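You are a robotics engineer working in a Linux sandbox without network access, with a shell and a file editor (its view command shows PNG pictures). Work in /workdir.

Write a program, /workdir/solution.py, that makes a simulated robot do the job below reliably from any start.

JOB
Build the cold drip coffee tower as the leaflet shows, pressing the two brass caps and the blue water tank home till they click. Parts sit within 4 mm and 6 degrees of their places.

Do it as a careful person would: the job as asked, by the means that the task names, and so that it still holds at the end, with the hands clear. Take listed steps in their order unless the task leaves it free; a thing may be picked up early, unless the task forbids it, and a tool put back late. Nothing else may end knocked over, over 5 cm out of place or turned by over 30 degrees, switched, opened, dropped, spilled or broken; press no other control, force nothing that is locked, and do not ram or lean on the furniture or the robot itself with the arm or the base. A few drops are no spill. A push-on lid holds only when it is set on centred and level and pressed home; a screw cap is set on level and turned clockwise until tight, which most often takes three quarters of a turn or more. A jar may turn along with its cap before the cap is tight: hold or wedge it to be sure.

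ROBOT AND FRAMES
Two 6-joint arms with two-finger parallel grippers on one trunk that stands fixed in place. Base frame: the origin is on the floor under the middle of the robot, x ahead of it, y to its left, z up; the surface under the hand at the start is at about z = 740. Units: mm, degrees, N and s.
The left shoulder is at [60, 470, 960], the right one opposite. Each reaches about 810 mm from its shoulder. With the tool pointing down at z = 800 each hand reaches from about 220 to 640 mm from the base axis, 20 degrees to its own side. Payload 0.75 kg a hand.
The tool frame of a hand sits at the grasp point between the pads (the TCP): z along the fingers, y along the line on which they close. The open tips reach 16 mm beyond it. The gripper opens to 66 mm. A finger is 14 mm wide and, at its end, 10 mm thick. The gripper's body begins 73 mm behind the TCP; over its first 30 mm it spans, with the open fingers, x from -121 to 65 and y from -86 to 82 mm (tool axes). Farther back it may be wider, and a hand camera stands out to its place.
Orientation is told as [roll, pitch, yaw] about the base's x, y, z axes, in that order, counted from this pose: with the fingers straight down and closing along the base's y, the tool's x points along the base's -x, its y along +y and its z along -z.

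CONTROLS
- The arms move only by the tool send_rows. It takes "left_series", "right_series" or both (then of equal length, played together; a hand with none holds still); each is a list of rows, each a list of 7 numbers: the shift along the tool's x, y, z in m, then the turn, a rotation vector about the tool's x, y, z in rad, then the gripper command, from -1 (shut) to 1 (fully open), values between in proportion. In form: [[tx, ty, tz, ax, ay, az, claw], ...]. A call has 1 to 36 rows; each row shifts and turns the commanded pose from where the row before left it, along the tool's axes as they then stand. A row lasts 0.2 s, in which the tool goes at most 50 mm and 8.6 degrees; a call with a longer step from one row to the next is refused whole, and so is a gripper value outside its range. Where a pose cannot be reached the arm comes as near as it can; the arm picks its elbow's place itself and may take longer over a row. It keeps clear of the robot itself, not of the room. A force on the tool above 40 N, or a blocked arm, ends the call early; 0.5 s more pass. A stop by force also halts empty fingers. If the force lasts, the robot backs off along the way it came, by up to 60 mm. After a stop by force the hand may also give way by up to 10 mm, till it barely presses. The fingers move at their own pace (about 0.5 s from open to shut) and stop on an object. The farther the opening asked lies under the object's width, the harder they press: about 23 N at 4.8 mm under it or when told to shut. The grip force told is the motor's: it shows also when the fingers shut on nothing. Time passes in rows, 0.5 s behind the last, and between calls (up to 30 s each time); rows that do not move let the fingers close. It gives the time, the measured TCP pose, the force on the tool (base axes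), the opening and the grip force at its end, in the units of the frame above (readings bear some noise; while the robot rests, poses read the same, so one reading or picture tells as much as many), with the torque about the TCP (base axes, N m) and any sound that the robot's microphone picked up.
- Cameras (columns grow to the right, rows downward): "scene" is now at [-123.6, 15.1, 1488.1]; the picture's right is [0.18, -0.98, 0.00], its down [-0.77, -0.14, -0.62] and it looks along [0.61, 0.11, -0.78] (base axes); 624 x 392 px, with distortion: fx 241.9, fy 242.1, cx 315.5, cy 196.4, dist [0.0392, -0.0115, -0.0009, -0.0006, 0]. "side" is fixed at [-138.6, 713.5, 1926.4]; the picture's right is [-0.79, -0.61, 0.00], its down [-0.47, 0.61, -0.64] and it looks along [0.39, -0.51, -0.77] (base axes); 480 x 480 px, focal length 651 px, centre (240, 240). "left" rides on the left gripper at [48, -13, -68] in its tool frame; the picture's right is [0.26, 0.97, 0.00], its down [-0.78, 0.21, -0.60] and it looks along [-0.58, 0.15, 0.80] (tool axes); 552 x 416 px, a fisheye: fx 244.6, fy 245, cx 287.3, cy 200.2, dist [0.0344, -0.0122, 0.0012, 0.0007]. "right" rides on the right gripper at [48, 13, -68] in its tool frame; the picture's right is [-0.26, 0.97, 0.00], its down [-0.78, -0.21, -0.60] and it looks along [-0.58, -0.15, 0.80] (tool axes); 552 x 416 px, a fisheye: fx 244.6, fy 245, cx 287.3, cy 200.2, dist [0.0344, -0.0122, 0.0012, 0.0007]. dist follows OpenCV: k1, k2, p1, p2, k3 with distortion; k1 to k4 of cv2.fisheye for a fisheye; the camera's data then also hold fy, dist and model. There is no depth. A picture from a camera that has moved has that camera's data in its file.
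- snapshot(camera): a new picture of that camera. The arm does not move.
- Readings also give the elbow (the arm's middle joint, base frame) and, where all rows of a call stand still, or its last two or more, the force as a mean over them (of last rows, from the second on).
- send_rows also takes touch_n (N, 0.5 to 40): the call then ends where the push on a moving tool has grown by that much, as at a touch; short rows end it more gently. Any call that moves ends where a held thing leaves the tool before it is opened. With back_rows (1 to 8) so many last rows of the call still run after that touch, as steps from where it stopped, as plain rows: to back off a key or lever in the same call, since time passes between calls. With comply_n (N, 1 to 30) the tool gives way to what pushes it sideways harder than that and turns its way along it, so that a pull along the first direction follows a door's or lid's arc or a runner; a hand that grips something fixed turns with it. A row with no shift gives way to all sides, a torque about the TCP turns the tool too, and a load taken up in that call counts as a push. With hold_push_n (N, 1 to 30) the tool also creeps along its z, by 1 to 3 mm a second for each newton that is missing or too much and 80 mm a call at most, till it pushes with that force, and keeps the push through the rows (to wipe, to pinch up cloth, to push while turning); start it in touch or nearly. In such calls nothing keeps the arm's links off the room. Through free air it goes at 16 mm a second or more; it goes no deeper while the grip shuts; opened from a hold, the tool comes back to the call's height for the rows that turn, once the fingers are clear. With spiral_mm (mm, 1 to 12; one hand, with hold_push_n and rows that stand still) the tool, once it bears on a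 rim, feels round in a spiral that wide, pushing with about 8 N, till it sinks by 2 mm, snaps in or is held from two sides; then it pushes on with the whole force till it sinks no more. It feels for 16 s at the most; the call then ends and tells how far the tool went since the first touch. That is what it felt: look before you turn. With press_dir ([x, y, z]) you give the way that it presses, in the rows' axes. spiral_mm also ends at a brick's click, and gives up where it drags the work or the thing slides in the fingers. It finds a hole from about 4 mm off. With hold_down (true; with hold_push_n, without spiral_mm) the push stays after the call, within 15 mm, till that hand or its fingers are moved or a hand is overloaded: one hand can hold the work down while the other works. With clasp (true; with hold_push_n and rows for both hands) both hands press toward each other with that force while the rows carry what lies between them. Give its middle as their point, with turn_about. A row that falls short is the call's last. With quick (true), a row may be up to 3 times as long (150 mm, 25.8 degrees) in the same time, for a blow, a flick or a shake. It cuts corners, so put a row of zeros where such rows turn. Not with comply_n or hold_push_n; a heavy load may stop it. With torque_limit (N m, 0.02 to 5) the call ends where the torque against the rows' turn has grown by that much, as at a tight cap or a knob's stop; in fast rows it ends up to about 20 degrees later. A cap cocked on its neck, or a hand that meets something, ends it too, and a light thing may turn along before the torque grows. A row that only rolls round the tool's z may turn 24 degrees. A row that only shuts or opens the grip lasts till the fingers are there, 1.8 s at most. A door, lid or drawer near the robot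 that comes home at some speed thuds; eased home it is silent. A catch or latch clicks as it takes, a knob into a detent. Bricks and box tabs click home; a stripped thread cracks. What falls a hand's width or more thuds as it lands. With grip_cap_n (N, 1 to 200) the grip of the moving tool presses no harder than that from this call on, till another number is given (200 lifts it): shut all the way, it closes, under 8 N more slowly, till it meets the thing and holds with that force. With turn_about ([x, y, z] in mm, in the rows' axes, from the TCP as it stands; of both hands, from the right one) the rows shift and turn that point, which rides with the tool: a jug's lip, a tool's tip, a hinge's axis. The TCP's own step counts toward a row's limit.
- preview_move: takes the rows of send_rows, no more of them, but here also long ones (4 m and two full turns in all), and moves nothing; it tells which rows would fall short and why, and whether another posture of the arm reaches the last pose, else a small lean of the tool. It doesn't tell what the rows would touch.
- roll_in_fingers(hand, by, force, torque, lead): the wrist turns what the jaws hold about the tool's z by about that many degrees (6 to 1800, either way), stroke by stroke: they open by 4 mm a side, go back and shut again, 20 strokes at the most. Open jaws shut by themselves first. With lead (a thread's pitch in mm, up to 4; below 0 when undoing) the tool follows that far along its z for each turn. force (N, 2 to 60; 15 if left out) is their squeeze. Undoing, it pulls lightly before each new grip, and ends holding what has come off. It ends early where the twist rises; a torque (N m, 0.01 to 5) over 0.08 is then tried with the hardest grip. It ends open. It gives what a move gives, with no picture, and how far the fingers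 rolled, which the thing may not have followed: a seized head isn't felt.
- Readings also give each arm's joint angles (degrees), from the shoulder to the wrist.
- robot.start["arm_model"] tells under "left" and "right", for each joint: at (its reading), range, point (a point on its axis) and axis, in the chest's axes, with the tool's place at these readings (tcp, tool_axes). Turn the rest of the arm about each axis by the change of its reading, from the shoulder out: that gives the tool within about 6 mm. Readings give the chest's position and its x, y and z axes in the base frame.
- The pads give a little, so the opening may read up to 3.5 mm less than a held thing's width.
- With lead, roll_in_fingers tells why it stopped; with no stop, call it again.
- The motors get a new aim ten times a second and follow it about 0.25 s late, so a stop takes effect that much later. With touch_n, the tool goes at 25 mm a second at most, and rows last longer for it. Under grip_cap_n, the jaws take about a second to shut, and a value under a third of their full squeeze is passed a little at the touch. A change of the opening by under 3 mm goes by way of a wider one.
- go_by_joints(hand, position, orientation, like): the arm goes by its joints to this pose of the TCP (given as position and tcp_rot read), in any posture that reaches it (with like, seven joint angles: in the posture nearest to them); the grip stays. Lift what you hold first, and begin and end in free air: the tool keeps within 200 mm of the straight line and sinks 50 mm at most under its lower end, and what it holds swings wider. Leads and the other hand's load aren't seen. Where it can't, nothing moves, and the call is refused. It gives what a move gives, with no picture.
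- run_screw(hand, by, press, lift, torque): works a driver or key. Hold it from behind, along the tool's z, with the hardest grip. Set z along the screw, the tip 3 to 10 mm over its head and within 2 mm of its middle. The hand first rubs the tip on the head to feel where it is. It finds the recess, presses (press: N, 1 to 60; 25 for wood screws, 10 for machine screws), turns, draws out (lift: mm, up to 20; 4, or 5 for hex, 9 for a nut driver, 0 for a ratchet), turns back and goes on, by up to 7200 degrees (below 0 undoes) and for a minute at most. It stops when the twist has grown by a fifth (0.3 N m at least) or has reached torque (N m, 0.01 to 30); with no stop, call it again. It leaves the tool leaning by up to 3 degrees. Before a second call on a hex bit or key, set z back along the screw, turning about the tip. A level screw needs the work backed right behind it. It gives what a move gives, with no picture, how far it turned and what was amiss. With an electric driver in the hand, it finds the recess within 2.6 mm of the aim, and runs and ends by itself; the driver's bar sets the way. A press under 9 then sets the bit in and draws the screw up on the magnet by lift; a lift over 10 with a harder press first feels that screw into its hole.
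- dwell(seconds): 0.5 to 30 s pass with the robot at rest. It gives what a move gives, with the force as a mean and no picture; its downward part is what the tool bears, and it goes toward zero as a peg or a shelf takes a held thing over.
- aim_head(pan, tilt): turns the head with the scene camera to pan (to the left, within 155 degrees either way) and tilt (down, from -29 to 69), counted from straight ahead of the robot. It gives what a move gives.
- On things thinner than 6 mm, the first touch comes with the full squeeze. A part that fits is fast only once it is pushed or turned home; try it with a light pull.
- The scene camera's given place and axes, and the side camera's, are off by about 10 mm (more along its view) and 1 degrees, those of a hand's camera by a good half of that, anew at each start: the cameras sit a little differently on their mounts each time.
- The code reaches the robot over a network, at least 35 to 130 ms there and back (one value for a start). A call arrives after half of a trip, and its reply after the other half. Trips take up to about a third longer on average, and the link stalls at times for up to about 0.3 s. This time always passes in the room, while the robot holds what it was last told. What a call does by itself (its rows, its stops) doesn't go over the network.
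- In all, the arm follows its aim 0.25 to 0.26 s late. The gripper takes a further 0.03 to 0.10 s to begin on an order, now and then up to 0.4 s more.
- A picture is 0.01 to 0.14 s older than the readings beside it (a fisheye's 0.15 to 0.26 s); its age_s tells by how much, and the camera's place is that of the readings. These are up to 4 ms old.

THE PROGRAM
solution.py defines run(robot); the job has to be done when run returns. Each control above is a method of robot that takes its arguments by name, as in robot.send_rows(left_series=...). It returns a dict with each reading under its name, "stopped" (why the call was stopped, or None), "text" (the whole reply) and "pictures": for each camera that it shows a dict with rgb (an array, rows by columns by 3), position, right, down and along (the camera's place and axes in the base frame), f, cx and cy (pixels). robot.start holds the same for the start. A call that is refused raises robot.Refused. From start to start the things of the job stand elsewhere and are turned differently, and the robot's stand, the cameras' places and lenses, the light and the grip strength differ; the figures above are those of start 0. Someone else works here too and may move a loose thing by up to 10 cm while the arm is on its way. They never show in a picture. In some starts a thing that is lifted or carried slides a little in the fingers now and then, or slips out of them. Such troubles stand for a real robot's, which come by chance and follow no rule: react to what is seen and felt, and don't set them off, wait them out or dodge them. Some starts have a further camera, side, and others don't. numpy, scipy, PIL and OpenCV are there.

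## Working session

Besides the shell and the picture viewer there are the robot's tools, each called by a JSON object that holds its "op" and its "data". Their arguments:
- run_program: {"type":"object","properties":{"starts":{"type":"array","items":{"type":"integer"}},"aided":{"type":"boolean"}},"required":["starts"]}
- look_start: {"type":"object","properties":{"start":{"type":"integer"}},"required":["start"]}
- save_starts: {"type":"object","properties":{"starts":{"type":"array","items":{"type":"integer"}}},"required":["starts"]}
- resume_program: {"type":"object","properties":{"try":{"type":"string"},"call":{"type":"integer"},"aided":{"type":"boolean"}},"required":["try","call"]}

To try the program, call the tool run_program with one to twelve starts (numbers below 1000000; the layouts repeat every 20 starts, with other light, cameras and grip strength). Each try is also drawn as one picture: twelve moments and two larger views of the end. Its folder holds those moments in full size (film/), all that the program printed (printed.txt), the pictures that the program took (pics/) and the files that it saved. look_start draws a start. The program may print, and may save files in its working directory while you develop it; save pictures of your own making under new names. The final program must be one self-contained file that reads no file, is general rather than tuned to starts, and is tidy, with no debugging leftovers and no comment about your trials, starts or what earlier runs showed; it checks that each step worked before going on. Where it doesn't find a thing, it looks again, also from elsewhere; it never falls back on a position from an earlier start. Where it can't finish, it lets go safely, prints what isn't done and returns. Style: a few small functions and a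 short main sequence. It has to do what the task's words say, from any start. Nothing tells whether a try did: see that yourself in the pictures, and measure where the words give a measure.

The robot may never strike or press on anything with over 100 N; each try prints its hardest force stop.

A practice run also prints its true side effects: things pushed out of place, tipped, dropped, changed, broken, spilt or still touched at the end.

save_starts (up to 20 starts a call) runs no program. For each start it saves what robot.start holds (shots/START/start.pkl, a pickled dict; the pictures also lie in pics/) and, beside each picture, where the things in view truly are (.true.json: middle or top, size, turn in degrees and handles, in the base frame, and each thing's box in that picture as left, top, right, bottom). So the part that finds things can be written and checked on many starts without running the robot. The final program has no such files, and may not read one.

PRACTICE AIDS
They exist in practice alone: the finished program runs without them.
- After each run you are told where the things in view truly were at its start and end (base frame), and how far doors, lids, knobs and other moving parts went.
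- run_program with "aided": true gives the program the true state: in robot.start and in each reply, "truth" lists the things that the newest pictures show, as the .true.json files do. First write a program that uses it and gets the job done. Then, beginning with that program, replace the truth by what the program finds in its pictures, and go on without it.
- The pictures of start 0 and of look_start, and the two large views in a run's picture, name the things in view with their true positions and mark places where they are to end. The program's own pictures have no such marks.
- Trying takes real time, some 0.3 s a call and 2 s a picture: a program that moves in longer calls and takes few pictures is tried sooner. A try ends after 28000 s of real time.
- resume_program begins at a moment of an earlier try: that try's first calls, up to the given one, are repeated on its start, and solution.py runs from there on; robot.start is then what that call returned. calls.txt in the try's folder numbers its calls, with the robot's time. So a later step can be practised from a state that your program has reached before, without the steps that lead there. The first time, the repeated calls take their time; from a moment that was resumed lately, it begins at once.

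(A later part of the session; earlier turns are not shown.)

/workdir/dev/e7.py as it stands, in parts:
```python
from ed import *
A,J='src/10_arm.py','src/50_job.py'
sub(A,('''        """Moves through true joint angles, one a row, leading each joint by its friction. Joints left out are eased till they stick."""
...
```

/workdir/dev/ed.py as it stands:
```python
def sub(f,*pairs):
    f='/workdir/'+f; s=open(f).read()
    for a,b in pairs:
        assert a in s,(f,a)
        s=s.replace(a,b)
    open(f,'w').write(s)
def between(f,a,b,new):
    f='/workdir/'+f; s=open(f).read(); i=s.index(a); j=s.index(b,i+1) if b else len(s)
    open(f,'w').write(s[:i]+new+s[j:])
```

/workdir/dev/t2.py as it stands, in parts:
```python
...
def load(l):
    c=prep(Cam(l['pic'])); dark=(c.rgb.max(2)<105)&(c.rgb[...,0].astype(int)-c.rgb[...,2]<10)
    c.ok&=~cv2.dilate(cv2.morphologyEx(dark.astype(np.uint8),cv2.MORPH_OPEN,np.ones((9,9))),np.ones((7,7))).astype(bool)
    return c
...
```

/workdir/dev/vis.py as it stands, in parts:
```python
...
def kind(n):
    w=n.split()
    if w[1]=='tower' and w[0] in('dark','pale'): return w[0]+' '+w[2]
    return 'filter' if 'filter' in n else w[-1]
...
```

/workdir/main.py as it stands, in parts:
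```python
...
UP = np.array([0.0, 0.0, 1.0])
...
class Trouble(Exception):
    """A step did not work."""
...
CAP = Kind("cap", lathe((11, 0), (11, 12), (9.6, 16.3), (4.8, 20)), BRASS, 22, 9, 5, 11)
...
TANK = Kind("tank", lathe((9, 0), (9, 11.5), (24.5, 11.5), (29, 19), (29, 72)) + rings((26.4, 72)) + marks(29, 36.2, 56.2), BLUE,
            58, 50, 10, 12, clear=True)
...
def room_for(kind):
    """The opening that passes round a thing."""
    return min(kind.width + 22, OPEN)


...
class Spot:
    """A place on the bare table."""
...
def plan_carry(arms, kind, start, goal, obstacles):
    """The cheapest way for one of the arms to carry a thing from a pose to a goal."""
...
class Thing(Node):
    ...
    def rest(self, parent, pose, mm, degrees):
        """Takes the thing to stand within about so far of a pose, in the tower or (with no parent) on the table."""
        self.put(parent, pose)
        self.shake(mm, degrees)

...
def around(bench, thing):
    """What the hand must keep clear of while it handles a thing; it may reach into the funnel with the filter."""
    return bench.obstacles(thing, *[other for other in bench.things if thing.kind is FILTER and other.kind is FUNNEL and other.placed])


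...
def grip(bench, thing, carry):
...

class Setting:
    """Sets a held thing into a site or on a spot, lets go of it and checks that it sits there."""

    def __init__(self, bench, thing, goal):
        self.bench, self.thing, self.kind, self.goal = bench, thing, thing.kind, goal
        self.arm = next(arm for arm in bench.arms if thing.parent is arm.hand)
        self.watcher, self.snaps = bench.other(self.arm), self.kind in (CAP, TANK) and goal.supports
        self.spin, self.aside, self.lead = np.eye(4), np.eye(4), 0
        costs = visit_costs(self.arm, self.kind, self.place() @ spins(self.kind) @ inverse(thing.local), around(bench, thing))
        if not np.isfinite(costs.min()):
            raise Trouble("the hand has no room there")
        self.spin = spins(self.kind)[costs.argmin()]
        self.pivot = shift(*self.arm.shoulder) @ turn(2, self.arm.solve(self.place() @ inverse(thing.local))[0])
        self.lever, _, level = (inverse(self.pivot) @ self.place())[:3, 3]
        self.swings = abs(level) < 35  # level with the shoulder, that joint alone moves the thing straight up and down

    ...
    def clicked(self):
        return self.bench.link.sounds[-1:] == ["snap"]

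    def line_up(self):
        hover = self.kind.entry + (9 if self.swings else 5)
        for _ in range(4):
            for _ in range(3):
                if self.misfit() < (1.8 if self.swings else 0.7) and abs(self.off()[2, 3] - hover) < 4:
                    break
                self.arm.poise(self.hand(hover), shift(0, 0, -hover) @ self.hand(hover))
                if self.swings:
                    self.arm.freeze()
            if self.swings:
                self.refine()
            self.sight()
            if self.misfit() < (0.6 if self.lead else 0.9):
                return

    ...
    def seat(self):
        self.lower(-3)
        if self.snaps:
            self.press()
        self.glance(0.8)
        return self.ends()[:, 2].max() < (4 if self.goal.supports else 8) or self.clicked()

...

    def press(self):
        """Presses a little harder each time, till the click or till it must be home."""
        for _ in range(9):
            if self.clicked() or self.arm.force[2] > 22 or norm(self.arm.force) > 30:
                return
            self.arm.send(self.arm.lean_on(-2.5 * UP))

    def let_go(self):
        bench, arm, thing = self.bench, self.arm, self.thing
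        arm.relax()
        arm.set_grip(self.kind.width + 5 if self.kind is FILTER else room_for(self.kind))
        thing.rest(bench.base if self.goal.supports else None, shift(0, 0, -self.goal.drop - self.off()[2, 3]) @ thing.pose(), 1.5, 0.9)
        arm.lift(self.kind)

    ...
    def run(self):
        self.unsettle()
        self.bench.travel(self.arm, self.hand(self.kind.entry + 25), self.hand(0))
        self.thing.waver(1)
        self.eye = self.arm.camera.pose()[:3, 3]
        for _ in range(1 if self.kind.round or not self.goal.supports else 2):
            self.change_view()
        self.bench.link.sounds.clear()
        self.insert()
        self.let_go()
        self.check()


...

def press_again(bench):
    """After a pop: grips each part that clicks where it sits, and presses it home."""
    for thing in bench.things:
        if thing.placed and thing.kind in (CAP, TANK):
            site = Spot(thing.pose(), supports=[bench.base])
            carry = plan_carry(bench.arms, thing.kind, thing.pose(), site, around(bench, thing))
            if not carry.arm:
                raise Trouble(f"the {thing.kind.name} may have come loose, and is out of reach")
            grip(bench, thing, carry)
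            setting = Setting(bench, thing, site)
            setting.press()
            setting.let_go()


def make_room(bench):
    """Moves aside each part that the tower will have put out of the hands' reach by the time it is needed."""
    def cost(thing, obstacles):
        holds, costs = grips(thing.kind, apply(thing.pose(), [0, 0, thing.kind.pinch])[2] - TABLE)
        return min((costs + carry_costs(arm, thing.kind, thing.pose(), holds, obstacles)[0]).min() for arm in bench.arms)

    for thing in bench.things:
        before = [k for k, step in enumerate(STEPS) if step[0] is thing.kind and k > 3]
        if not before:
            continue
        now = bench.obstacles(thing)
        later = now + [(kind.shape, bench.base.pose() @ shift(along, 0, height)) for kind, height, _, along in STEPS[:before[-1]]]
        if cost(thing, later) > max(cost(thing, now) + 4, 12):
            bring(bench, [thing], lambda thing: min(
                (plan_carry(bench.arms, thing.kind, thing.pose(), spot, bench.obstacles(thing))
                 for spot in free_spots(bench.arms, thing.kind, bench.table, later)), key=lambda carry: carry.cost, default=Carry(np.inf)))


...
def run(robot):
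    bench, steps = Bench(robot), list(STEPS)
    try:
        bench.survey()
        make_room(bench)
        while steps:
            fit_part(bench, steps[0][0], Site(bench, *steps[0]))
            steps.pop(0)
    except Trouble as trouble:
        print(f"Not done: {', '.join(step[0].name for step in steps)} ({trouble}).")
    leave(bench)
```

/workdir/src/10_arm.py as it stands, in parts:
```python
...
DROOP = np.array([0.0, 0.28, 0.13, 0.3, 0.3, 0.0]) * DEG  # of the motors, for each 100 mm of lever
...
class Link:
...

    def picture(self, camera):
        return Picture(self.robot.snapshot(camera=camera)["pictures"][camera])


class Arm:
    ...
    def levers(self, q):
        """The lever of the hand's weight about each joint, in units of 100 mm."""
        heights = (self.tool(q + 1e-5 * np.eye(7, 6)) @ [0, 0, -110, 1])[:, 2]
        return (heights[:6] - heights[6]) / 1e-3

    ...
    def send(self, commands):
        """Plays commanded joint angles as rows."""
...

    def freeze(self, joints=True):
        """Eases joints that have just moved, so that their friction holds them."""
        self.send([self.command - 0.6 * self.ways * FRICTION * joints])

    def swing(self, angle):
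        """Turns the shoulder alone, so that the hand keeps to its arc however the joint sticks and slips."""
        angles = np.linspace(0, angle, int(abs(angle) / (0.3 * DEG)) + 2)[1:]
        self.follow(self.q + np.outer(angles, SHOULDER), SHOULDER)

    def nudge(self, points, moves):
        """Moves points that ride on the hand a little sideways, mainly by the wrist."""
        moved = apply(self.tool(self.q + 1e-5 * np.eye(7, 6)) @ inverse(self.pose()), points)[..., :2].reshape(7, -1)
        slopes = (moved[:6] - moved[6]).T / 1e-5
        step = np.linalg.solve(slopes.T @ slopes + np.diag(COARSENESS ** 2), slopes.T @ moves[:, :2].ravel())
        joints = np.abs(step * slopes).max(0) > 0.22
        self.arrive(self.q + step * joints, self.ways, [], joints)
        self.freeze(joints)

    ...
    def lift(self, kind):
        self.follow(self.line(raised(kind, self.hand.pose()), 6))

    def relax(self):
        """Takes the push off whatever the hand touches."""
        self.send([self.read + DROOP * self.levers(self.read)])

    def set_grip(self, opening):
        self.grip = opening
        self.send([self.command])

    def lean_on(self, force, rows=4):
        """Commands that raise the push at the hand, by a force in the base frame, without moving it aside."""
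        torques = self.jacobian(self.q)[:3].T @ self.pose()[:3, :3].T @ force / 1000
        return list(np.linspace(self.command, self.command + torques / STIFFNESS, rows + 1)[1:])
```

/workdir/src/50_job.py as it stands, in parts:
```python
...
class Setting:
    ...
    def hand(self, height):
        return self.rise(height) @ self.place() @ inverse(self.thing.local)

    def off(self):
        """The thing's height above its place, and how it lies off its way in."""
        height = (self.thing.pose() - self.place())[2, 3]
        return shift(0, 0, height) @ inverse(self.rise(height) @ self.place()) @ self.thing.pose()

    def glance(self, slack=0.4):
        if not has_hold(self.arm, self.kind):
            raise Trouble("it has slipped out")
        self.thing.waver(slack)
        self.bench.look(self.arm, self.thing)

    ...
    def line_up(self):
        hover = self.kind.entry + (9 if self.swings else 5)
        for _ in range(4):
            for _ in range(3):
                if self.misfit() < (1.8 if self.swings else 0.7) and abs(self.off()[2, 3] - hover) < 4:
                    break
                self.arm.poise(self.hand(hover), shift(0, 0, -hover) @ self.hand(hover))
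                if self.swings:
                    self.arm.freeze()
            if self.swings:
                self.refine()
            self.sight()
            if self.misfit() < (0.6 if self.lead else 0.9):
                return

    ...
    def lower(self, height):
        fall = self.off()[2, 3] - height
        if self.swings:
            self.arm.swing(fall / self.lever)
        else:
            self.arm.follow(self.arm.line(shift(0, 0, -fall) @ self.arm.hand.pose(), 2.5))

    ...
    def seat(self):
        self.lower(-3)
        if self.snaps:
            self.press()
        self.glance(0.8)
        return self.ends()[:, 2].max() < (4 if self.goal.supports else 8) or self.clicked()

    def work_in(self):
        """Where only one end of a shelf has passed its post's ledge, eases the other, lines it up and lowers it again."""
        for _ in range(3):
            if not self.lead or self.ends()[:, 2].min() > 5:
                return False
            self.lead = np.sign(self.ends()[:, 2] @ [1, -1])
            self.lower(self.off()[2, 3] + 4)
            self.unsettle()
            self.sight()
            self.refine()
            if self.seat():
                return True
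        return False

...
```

```bash
cd /workdir; cut -c1-220 runs/035_start243/detail.txt | grep -E ' X |END|CRASH'; grep nudge runs/035_start243/detail.txt | head -24 | cut -c1-150
```

```text
c25 X == 0 mis 0.2 [-0.1 0.5 -22.5] [-1.3 0.8 -20.6]
c29 X lead 0.7 [0.1 0.8 -1.6] [-1.1 1.1 -1.9] | [0. 0.5 7.4] [-1.3 1.1 0.7] | T -1 10 F[-9. -9. 7.] False
c46 X lead -1.0 [0.9 1.9 -1.7] [-0.6 1.3 -7.8] | [-0.6 4.1 -2.6] [-2.3 3.2 -4.9] | T 9 9 F[2. 0. 16.] False
c69 X == 1 mis 0.4 [1.1 0.1 -16.1] [-0.4 0.4 -14.5]
c73 X lead -0.7 [0.4 0.6 -1.9] [-1.1 0.7 -1.] | [0.6 0.6 7.8] [-0.9 0.8 7.3] | T 0 0 F[-12. -11. 2.] True
c100 X == 2 mis 0.4 [-0.3 0.4 -14.6] [-2.1 0.3 -13.8]
c104 X lead 0.7 [0.2 -0.1 -6.6] [-1.6 -0. -6.7] | [0.4 -0.1 8.9] [-1.6 0. 7.2] | T 0 1 F[-11. -10. -0.] True
c125 X == 3 mis 0.2 [1.7 0.4 -15.8] [-0.4 0.5 -14.2]
c129 X lead -0.7 [1.7 0.4 -3.] [-0.4 0.3 -2.6] | [1. -0.1 0.4] [-1. -0.1 6.6] | T -1 10 F[-4. -4. 7.] False
c142 X lead 1.0 [-0.9 0.4 -11.6] [-2.7 0.4 -1.5] | [0. 1.3 -1.7] [-1.9 1.1 7.4] | T -1 11 F[-0. -1. 11.] False
c159 X lead 1.0 [0.2 -0.2 -13.4] [-1.6 0.1 -4.4] | [-0.1 0.9 1.6] [-2. 1.1 9.8] | T 0 0 F[-9. -9. 2.] False
c176 X lead 1.0 [0. 0.7 -5.3] [-2. 0.3 -1.8] | [-1.1 2.2 -2.7] [-3. 1.6 4.9] | T -1 11 F[-3. -4. 6.] False
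c191 X == 4 mis 0.4 [-0.3 0.7 -17.2] [-2.5 0.6 -15.7]
c195 X lead 0.7 [0.1 0.1 -4.3] [-2.1 -0. -3.9] | [0.5 -0. -0.5] [-1.6 -0.3 5.4] | T -1 10 F[-6. -6. 4.] False
c212 X lead 1.0 [-1.2 1.7 -17.7] [-3.1 1.2 -7.5] | [2.1 -0.4 7.4] [-0.9 -0.1 9.5] | T 0 0 F[-11. -12. 2.] True
* c217 END looks 53 t1066.4 wall 436 cpu 12 mem 190
c13 nudge want [0.5 1.3 1. 1.5] got [2.4 2.5 3.1 2.8] dq [0. 0. -6. -1. -4. -3.]
c15 nudge want [-1.9 -1.3 -2.1 -1.3] got [-1.2 -0.9 -1.5 -1.] dq [0. 0. -1. 0. 5. 2.]
c17 nudge want [-0.7 -0.4 -0.6 -0.4] got [-0.9 -1. -1. -1.] dq [-0. 0. -0. 0. 4. 1.]
c19 nudge want [0.2 0.6 0.4 0.6] got [1.2 1. 1.6 1.2] dq [-0. 0. -3. 0. -2. -2.]
c21 nudge want [-1. -0.5 -1.2 -0.6] got [-0.5 0.2 -0.2 0.3] dq [0. -0. 1. 1. -1. -1.]
c23 nudge want [-0.6 -0.8 -0.9 -0.9] got [-0.8 -1. -0.9 -1.] dq [-0. 1. -1. 0. 5. 1.]
c34 nudge want [0. 1.3 -1. 0.7] got [0.4 1.9 -0.7 1.4] dq [-0. -4. 2. 4. -5. 4.]
c36 nudge want [-0.3 -0.6 -0.2 -0.7] got [-0.4 -1.3 -0.4 -1.3] dq [-1. -2. 5. -0. -1. -1.]
c38 nudge want [0.1 0.7 0.1 0.5] got [-0.2 0.5 -0.3 0.4] dq [0. -2. -2. 1. 1. 1.]
c40 nudge want [0.4 0.2 0.5 0.1] got [0. 0.3 0. 0.3] dq [0. -0. -0. -0. -0. 0.]
c42 nudge want [0.4 -0.1 0.5 -0.2] got [0.4 1.2 0.3 1.2] dq [0. -1. 1. 1. -4. 0.]
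c44 nudge want [-0. -1.3 0.2 -1.4] got [1.5 -0. 1.1 -0.2] dq [-0. -2. 2. -2. -5. 1.]
c57 nudge want [-0.4 -0.8 -0.2 -0.8] got [0.1 -1.4 0.5 -1.3] dq [-1. 0. -1. -1. 3. -2.]
c59 nudge want [-0.5 0.6 -0.8 0.5] got [-0.4 0.7 -0.4 0.7] dq [0. 0. 0. 2. -1. -0.]
c61 nudge want [-0.2 -0.1 -0.4 -0.2] got [0.4 -0.3 0.2 -0.3] dq [-0. -0. 3. -0. -3. 0.]
c63 nudge want [-0.5 0.1 -0.6 0.1] got [-0.3 0.7 -0.2 0.7] dq [0. 0. 0. 1. -1. -0.]
c65 nudge want [-0.2 -0.6 -0.4 -0.6] got [0.2 -0.5 0.3 -0.5] dq [0. 0. -0. -2. 1. 0.]
c67 nudge want [-0.4 -0. -0.6 -0.1] got [-0.7 -0.6 -0.6 -0.6] dq [0. -0. -0. -0. 3. 0.]
c82 nudge want [-0.1 -1. 0.2 -0.9] got [1.2 -1.1 1.7 -0.9] dq [-1. 0. 0. -3. -1. -3.]
c84 nudge want [-1.3 0.1 -1.5 0.] got [-2.3 -0.6 -2. -0.5] dq [-0. -0. 5. 3. 0. -1.]
c86 nudge want [1.1 0.7 0.6 0.6] got [1.1 0.7 1.2 0.7] dq [0. -0. 3. -1. -6. -1.]
c88 nudge want [0. 0.1 -0.6 -0.1] got [0.1 0.3 0.1 0.3] dq [-0. -0. -0. 1. -1. -0.]
c90 nudge want [-0.1 -0.2 -0.7 -0.4] got [1.2 0.6 0.8 0.5] dq [-0. -0. -0. -0. -3. 1.]
c92 nudge want [-1.3 -0.9 -1.4 -0.9] got [0.1 -0.5 0.3 -0.4] dq [-0. 0. -6. -1. 6. -0.]
```

```bash
cd /workdir/dev; export OPENBLAS_NUM_THREADS=1
cat > e8.py <<'E'
from ed import *
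A,J='src/10_arm.py','src/50_job.py'
between(A,'    def freeze(','    def swing(','')
sub(A,('self.freeze(joints)','self.relax(joints)'),('''    def relax(self):
        """Takes the push off whatever the hand touches."""
        self.send([self.read + DROOP * self.levers(self.read)])''','''    def relax(self, joints=True):
        """Takes the strain off some joints, and with it any push off the hand. Their friction then holds them."""
        self.send([np.where(joints, self.read + DROOP * self.levers(self.read), self.command)])'''))
sub(J,('self.arm.freeze()','self.arm.relax()'),('''            self.lower(self.off()[2, 3] + 4)
''','''            self.lower(self.off()[2, 3] + 4)
            self.arm.relax()
'''),('self.glance(0.8)','self.glance(1.5 if self.lead else 0.8)'))
E
python3 e8.py; cd ..; python3 build.py
```

```text
(no output)
```

{"op": "resume_program", "data": {"try": "028_start243", "call": 423, "aided": true}}

```text
start 243: the program ran to its end; ended at 1188 s after 328 calls; force stops 0; side effects: tower high is still touched; picture: runs/036_start243/film.png
truly, at the start (base frame, mm): coffee tower base middle [431.0, -85.0, 759.0], turned 108.0 degrees; dark tower post middle [579.0, 371.0, 811.0], turned -119.0 degrees; pale tower post middle [523.0, 269.0, 802.0], turned -119.0 degrees; dark tower post middle [551.0, 320.0, 811.0], turned -119.0 degrees; pale tower post middle [496.0, 218.0, 802.0], turned -119.0 degrees; dark tower shelf middle [469.0, -317.0, 758.0], turned -96.0 degrees; pale tower shelf middle [558.0, -326.0, 758.0], turned -96.0 degrees; small glass beaker middle [482.0, 103.0, 775.0], turned 5.0 degrees; amber coffee funnel middle [340.0, 415.0, 770.0], turned -98.0 degrees; steel filter disc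 middle [312.0, 279.0, 754.0], turned -18.0 degrees; white drip dish middle [386.0, 276.0, 748.0], turned 95.0 degrees; brass drip nozzle middle [291.0, 4.0, 757.0], turned 1.0 degrees; wooden tank lid middle [333.0, 170.0, 753.0], turned 106.0 degrees; brass post cap middle [588.0, -44.0, 750.0], turned 158.0 degrees; brass post cap middle [595.0, -92.0, 750.0], turned 96.0 degrees; blue water tank middle [365.0, -487.0, 776.0], turned -175.0 degrees
truly, at the end (base frame, mm): coffee tower base middle [431.0, -85.0, 759.0], turned 108.0 degrees; dark tower post middle [454.0, -154.0, 819.0], turned -84.0 degrees; pale tower post middle [409.0, -17.0, 911.0], turned -153.0 degrees; dark tower post middle [408.0, -17.0, 819.0], turned -98.0 degrees; pale tower post middle [454.0, -154.0, 911.0], turned 134.0 degrees; dark tower shelf middle [431.0, -85.0, 856.0], turned -72.0 degrees; pale tower shelf middle [431.0, -87.0, 985.0], turned -72.0 degrees; small glass beaker middle [432.0, -86.0, 795.0], turned 2.0 degrees; amber coffee funnel middle [433.0, -86.0, 873.0], turned -42.0 degrees; steel filter disc middle [431.0, -86.0, 880.0], turned 65.0 degrees; white drip dish middle [432.0, -85.0, 904.0], turned 163.0 degrees; brass drip nozzle middle [291.0, 4.0, 757.0], turned 1.0 degrees; wooden tank lid middle [333.0, 170.0, 753.0], turned 106.0 degrees; brass post cap middle [588.0, -44.0, 750.0], turned 158.0 degrees; brass post cap middle [595.0, -92.0, 750.0], turned 96.0 degrees; blue water tank middle [365.0, -487.0, 776.0], turned -175.0 degrees
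```

```bash
cd /workdir; cut -c1-220 runs/036_start243/detail.txt | grep -E ' X |END|CRASH'; grep nudge runs/036_start243/detail.txt | head -16 | cut -c1-150
cat > dev/t_n.py <<'E'
import pickle,numpy as np,sys
np.set_printoptions(precision=2,suppress=True,linewidth=200)
E=pickle.load(open(f'/workdir/runs/{sys.argv[1]}/events.pkl','rb'))['ev']
k=0
for e in E:
    if e[0]=='note' and e[1]=='right':
        k+=1
        if int(sys.argv[2])<=k<=int(sys.argv[3]):
            r=e[2]; q=np.array(r['right_joint angles'])[[0,1,3,4,5,6]]; print(k,q,'cmd-read',np.degrees(e[4])-q,'F',r['right_force'],e[3].astype(int))
E
python3 dev/t_n.py 036_start243 5 28
```

```text
c57 X == 0 mis 0.5 [-0.8 0.4 -22.7] [-2. 0.6 -18.]
c61 X lead 0.7 [0.2 -0.9 -1.5] [-1. -0.5 1.3] | [-0. -0.6 -1.] [-1.1 -0.3 6.4] | T -1 10 F[-6. -8. 7.] False
c79 X lead 1.0 [-0. 0.1 -4.5] [-1. 0.4 4.6] | [1.8 -0.7 7.6] [-0. -0.3 8.1] | T 0 1 F[-0. -1. 8.] True
c108 X == 1 mis 0.2 [0.5 0.8 -21.1] [-0.7 0.8 -17.9]
c112 X lead -0.7 [0.7 0.6 -3.5] [-0.5 1.2 -1.9] | [0.4 0.8 7.4] [-0.6 1.4 -0.3] | T -1 10 F[2. 1. 10.] False
c130 X lead -1.0 [1.1 -0.3 2.3] [-0.2 -0.1 -6.6] | [0.8 0.5 7.2] [-0.5 0.7 -1.2] | T 0 11 F[5. 6. 15.] False
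c148 X lead -1.0 [1.3 1.1 0.3] [0.8 1.8 -7.3] | [0.7 0.5 -1.4] [-0. 0.9 -2.2] | T 9 9 F[-6. -6. 11.] False
c185 X == 2 mis 0.5 [-0.1 0.8 -19.4] [-1.5 1.1 -17.2]
c189 X lead 0.7 [0.6 -0.6 -2.6] [-0.8 -0.2 -2.3] | [-0.2 0.8 -0.3] [-1.4 1.3 7.3] | T -1 10 F[-10. -10. 2.] False
c207 X lead 1.0 [0.6 -0.8 -3.5] [-0.7 -0.3 4.4] | [0.7 -1.6 -2.] [-0.5 -0.9 6.8] | T -1 11 F[-9. -8. 6.] False
c223 X lead 1.0 [-0.1 -0. -4.1] [-1.2 0.3 5.9] | [0.3 0.5 -2.2] [-1. 0.7 6.8] | T -1 10 F[-10. -10. 7.] False
c241 X lead 1.0 [0.2 0.5 -3.2] [-0.9 0.7 6.4] | [0.8 -0. -2.3] [-0.3 0.7 6.8] | T -1 10 F[1. 0. 10.] False
c278 X == 3 mis 0.6 [0.9 1. -23.4] [-0.9 0.9 -20.8]
c282 X lead -0.7 [1.9 -0.1 -1.5] [0. -0.3 -1.7] | [1.6 -0.1 -0.8] [-0.3 -0.2 -0.8] | T 9 9 F[-6. -6. 10.] False
c319 X == 4 mis 0.5 [0.3 0.3 -20.8] [-1.9 0.8 -18.3]
c323 X lead 0.7 [0.9 -0.7 -2.] [-1.3 -0.1 -1.7] | [1. -0.5 8.9] [-1.3 0.1 8.4] | T 0 0 F[-2. -3. 3.] True
* c328 END looks 64 t1187.6 wall 460 cpu 12 mem 194
c13 nudge want [1. 1.1 0.9 1.1] got [0.8 -0.1 0.9 -0.1] dq [-0. 0. -0. -1. -1. -1.]
c15 nudge want [0.2 1.2 0.1 1.2] got [2.3 1.3 2.1 1.2] dq [-0. 0. 0. -1. -7. -0.]
c17 nudge want [-2.1 -0.1 -2. -0.] got [-3.2 -1.6 -2.4 -1.4] dq [0. -0. -1. 2. 10. -2.]
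c19 nudge want [1.1 1.5 0.5 1.3] got [2.2 0.8 1.4 0.6] dq [-1. -0. -2. 2. -3. 2.]
c21 nudge want [-1.2 0.6 -0.9 0.7] got [-2. 1.3 -1.4 1.5] dq [0. 0. 0. 5. 1. -2.]
c23 nudge want [0.8 -0.7 0.6 -0.8] got [0.3 -1.3 0.3 -1.3] dq [-0. -0. 0. -3. 2. -0.]
c27 nudge want [0.4 0.5 -0. 0.4] got [1. 0.9 1.1 0.9] dq [0. -0. -0. -0. -3. -1.]
c29 nudge want [-0.6 -0.4 -1.1 -0.6] got [-0.1 -0.2 -0.3 -0.3] dq [0. -0. 0. -0. 0. 1.]
c31 nudge want [-0.5 -0.1 -0.8 -0.3] got [-1.2 -0.8 -0.8 -0.7] dq [0. 0. 4. 0. -0. -2.]
c33 nudge want [0.7 0.7 0. 0.5] got [2.1 0.9 0.7 0.5] dq [0. -0. 0. -2. -4. 6.]
c35 nudge want [-1.3 -0.2 -0.7 -0.] got [-0.3 -0.1 1.1 0.3] dq [0. -0. -0. -1. -0. -6.]
c37 nudge want [-1. -0.1 -1.7 -0.4] got [0.8 1.2 -0.5 0.8] dq [-0. -0. -1. 3. -1. 5.]
c47 nudge want [-1.1 2.8 -1. 2.8] got [-1.5 1.4 -1.3 1.6] dq [-2. -0. -2. 10. 3. -2.]
c49 nudge want [0.4 1.3 0.3 1.2] got [2. 2.1 2.1 2.2] dq [0. -0. -4. 0. -4. -1.]
c51 nudge want [-1.5 -0.9 -1.8 -1.] got [-1. -0.3 -0.9 -0.2] dq [-0. 0. -2. 2. 4. -0.]
c53 nudge want [-0.5 -0.6 -0.8 -0.7] got [-2. -1.4 -1.7 -1.3] dq [-0. -0. -0. 1. 7. -1.]
5 [ 43.6  33.9  55.7   5.5  86.1 -69.9] cmd-read [ 0.05 -1.52 -0.42  0.05  0.08  0.01] F [2.4, 2.5, -1.0] [-1  1  1 -1 -1 -1]
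6 [ 43.6  33.9  55.7   5.4  86.  -70. ] cmd-read [ 0.05 -1.52 -0.42  0.15 -0.41  0.11] F [-3.3, -2.5, -1.8] [-1  1  1 -1 -1 -1]
7 [ 43.6  33.9  55.7   5.4  86.  -70. ] cmd-read [ 0.05 -1.52 -0.42  0.15 -0.01  0.11] F [-7.4, -6.4, -5.5] [-1  1  1 -1 -1 -1]
8 [ 43.6  33.9  55.7   5.3  85.3 -70. ] cmd-read [ 0.05 -1.52 -0.42  0.07  0.17  0.11] F [10.7, 9.2, 3.3] [-1  1  1 -1 -1 -1]
9 [ 43.6  33.9  55.7   5.3  85.3 -70. ] cmd-read [ 0.05 -1.52 -0.42  0.07  0.01  0.11] F [1.4, 1.6, -0.4] [-1  1  1 -1 -1 -1]
10 [ 43.6  33.9  55.6   5.5  86.3 -70.2] cmd-read [ 0.05 -1.52 -0.32  0.08 -0.64  0.31] F [-5.9, -7.2, -5.0] [-1  1  1 -1 -1 -1]
11 [ 43.6  33.9  55.6   5.5  86.3 -70.2] cmd-read [ 0.05 -1.52 -0.32  0.08 -0.02  0.31] F [-5.1, -4.5, -4.4] [-1  1  1 -1 -1 -1]
12 [ 43.6  33.9  55.4   5.7  86.  -69.9] cmd-read [ 0.05 -1.52 -0.12 -0.07 -0.43  0.14] F [-3.0, -2.3, -2.3] [-1  1  1 -1 -1 -1]
13 [ 43.5  33.9  55.4   5.7  86.  -70. ] cmd-read [ 0.15 -1.52 -0.12  0.03 -0.    0.12] F [-0.4, 1.0, -1.0] [-1  1  1 -1 -1 -1]
14 [ 43.5  33.9  55.4   6.2  86.2 -70.2] cmd-read [ 0.15 -1.52 -0.12 -0.25 -0.48  0.32] F [0.8, 2.0, -0.2] [-1  1  1 -1 -1 -1]
15 [ 43.5  33.9  55.4   6.2  86.1 -70.2] cmd-read [ 0.15 -1.52 -0.12  0.04  0.09  0.32] F [6.2, 5.4, 2.1] [-1  1  1 -1 -1 -1]
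16 [ 43.5  33.9  55.4   6.   86.2 -70.2] cmd-read [ 0.15 -1.52 -0.12 -0.19 -0.01  0.32] F [5.7, 4.3, 2.9] [-1  1  1 -1 -1 -1]
17 [ 43.5  33.9  55.4   5.9  86.2 -70.2] cmd-read [ 0.15 -1.52 -0.12  0.14 -0.01  0.32] F [2.2, 2.9, -0.4] [-1  1  1 -1 -1 -1]
18 [ 43.5  33.9  55.4   5.9  85.9 -70.3] cmd-read [ 0.15 -1.52 -0.12  0.14 -0.21  0.42] F [2.0, 1.1, 0.3] [-1  1  1 -1 -1 -1]
19 [ 43.5  33.9  55.4   5.9  85.9 -70.3] cmd-read [ 0.15 -1.52 -0.12  0.14 -0.01  0.42] F [1.3, 1.2, 0.4] [-1  1  1 -1 -1 -1]
20 [ 43.5  33.8  55.4   5.9  85.9 -70.2] cmd-read [ 0.15 -1.42 -0.12  0.14 -0.08  0.32] F [0.4, 0.2, -0.7] [-1  1  1 -1 -1 -1]
21 [ 43.5  33.8  55.4   5.9  85.9 -70.2] cmd-read [ 0.15 -1.42 -0.12  0.14  0.03  0.02] F [2.6, 2.4, 0.3] [-1  1  1 -1 -1 -1]
22 [ 43.5  33.8  55.5   5.9  86.3 -70.4] cmd-read [ 0.15 -1.42 -0.22 -0.08 -0.42  0.22] F [-1.3, -0.7, -1.0] [-1  1  1 -1 -1 -1]
23 [ 43.5  33.8  55.8   5.9  85.9 -70.4] cmd-read [ 0.15 -1.42 -0.52  0.02  0.43  0.22] F [9.3, 9.0, 4.4] [-1  1  1 -1 -1 -1]
24 [ 43.5  33.8  55.8   5.7  85.7 -69.8] cmd-read [ 0.15 -1.42 -0.52  0.22 -0.32 -0.05] F [-3.5, -1.9, -1.5] [-1  1  1 -1 -1 -1]
25 [ 43.5  33.8  55.8   5.7  85.4 -69.8] cmd-read [ 0.15 -1.42 -0.52  0.22  0.3   0.03] F [6.4, 5.7, 2.8] [-1  1  1 -1 -1 -1]
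26 [ 43.5  33.8  55.8   5.8  85.5 -70.3] cmd-read [ 0.15 -1.42 -0.52 -0.04 -0.16  0.38] F [-0.7, -2.1, -1.3] [-1  1  1 -1 -1 -1]
27 [ 43.5  33.8  55.8   5.6  85.4 -70.4] cmd-read [ 0.15 -1.42 -0.52  0.23  0.13  0.11] F [-2.8, -2.0, -1.9] [-1  1  1 -1 -1 -1]
28 [ 43.5  33.8  55.7   5.9  85.3 -69.9] cmd-read [ 0.15 -1.42 -0.42 -0.15  0.15  0.1 ] F [2.0, 1.9, 1.4] [-1  1  1 -1 -1 -1]
```

```bash
cd /workdir/dev; export OPENBLAS_NUM_THREADS=1
cat > e9.py <<'E'
from ed import *
A,J='src/10_arm.py','src/50_job.py'
between(J,'    def press(self):','    def let_go(','')
sub(J,('''            self.press()
        self.glance''','''            press_home(self.arm, self.heard)
        self.glance'''),('''        return self.bench.link.sounds[-1:] == ["snap"]''','''        return self.bench.link.clicked(self.heard)'''),
('''        self.bench.link.sounds.clear()
''',''),('''        self.spin, self.aside, self.lead = np.eye(4), np.eye(4), 0
''','''        self.spin, self.aside, self.lead, self.heard = np.eye(4), np.eye(4), 0, len(bench.link.sounds)
'''),('''class Setting:''','''def press_home(arm, heard):
    """Presses a little harder each time, till a new click or till the thing must be home."""
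    for _ in range(9):
        if arm.link.clicked(heard) or arm.force[2] > 22 or norm(arm.force) > 30:
            return
        arm.send(arm.lean_on(-2.5 * UP))


class Setting:'''),('''        for _ in range(3):
            if not self.lead or''','''        for _ in range(2):
            if not self.lead or'''),('''            steps.pop(0)
''','''            steps.pop(0)
            count_clicks(bench)
'''))
between(J,'def press_again(','def make_room(','''def press_again(bench, thing):
    """Grips a part where it sits in the tower, and presses it home."""
    pose = thing.pose()
    carry = plan_carry(bench.arms, thing.kind, pose, Spot(pose), around(bench, thing))
    if not carry.arm:
        raise Trouble("it is out of reach")
    try:
        grip(bench, thing, carry)
        press_home(carry.arm, len(bench.link.sounds))
    finally:
        carry.arm.relax()
        carry.arm.set_grip(room_for(thing.kind))
        thing.rest(bench.base, pose, 0.7, 0.2)
        carry.arm.lift(thing.kind)


def count_clicks(bench):
    """Where a click is missing, or a part was heard to pop off, presses all that must click once more."""
    things, sounds = [thing for thing in bench.things if thing.placed and thing.kind in (CAP, TANK)], bench.link.sounds
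    if sounds.count("snap") - sounds.count("pop") >= len(things):
        return
    for thing in things:
        try:
            press_again(bench, thing)
        except Trouble as mishap:
            print(f"A {thing.kind.name} may not be home: {mishap}.")
    sounds[:] = ["snap"] * len(things)


''')
sub(A,('''    def picture(self, camera):''','''    def clicked(self, heard):
        """Whether, after so many sounds, something has clicked home and not popped off again."""
        return self.sounds[heard:][-1:] == ["snap"]

    def picture(self, camera):'''))
E
python3 e9.py; cd ..; python3 build.py; python3 -m pyflakes main.py 2>/dev/null | head
cat > solution.py <<'E'
import sys; sys.path[:0]=['/workdir/dev','/workdir']
from h import run,G
E
cp solution.py dev/s_h.py
```

```text
(no output)
```

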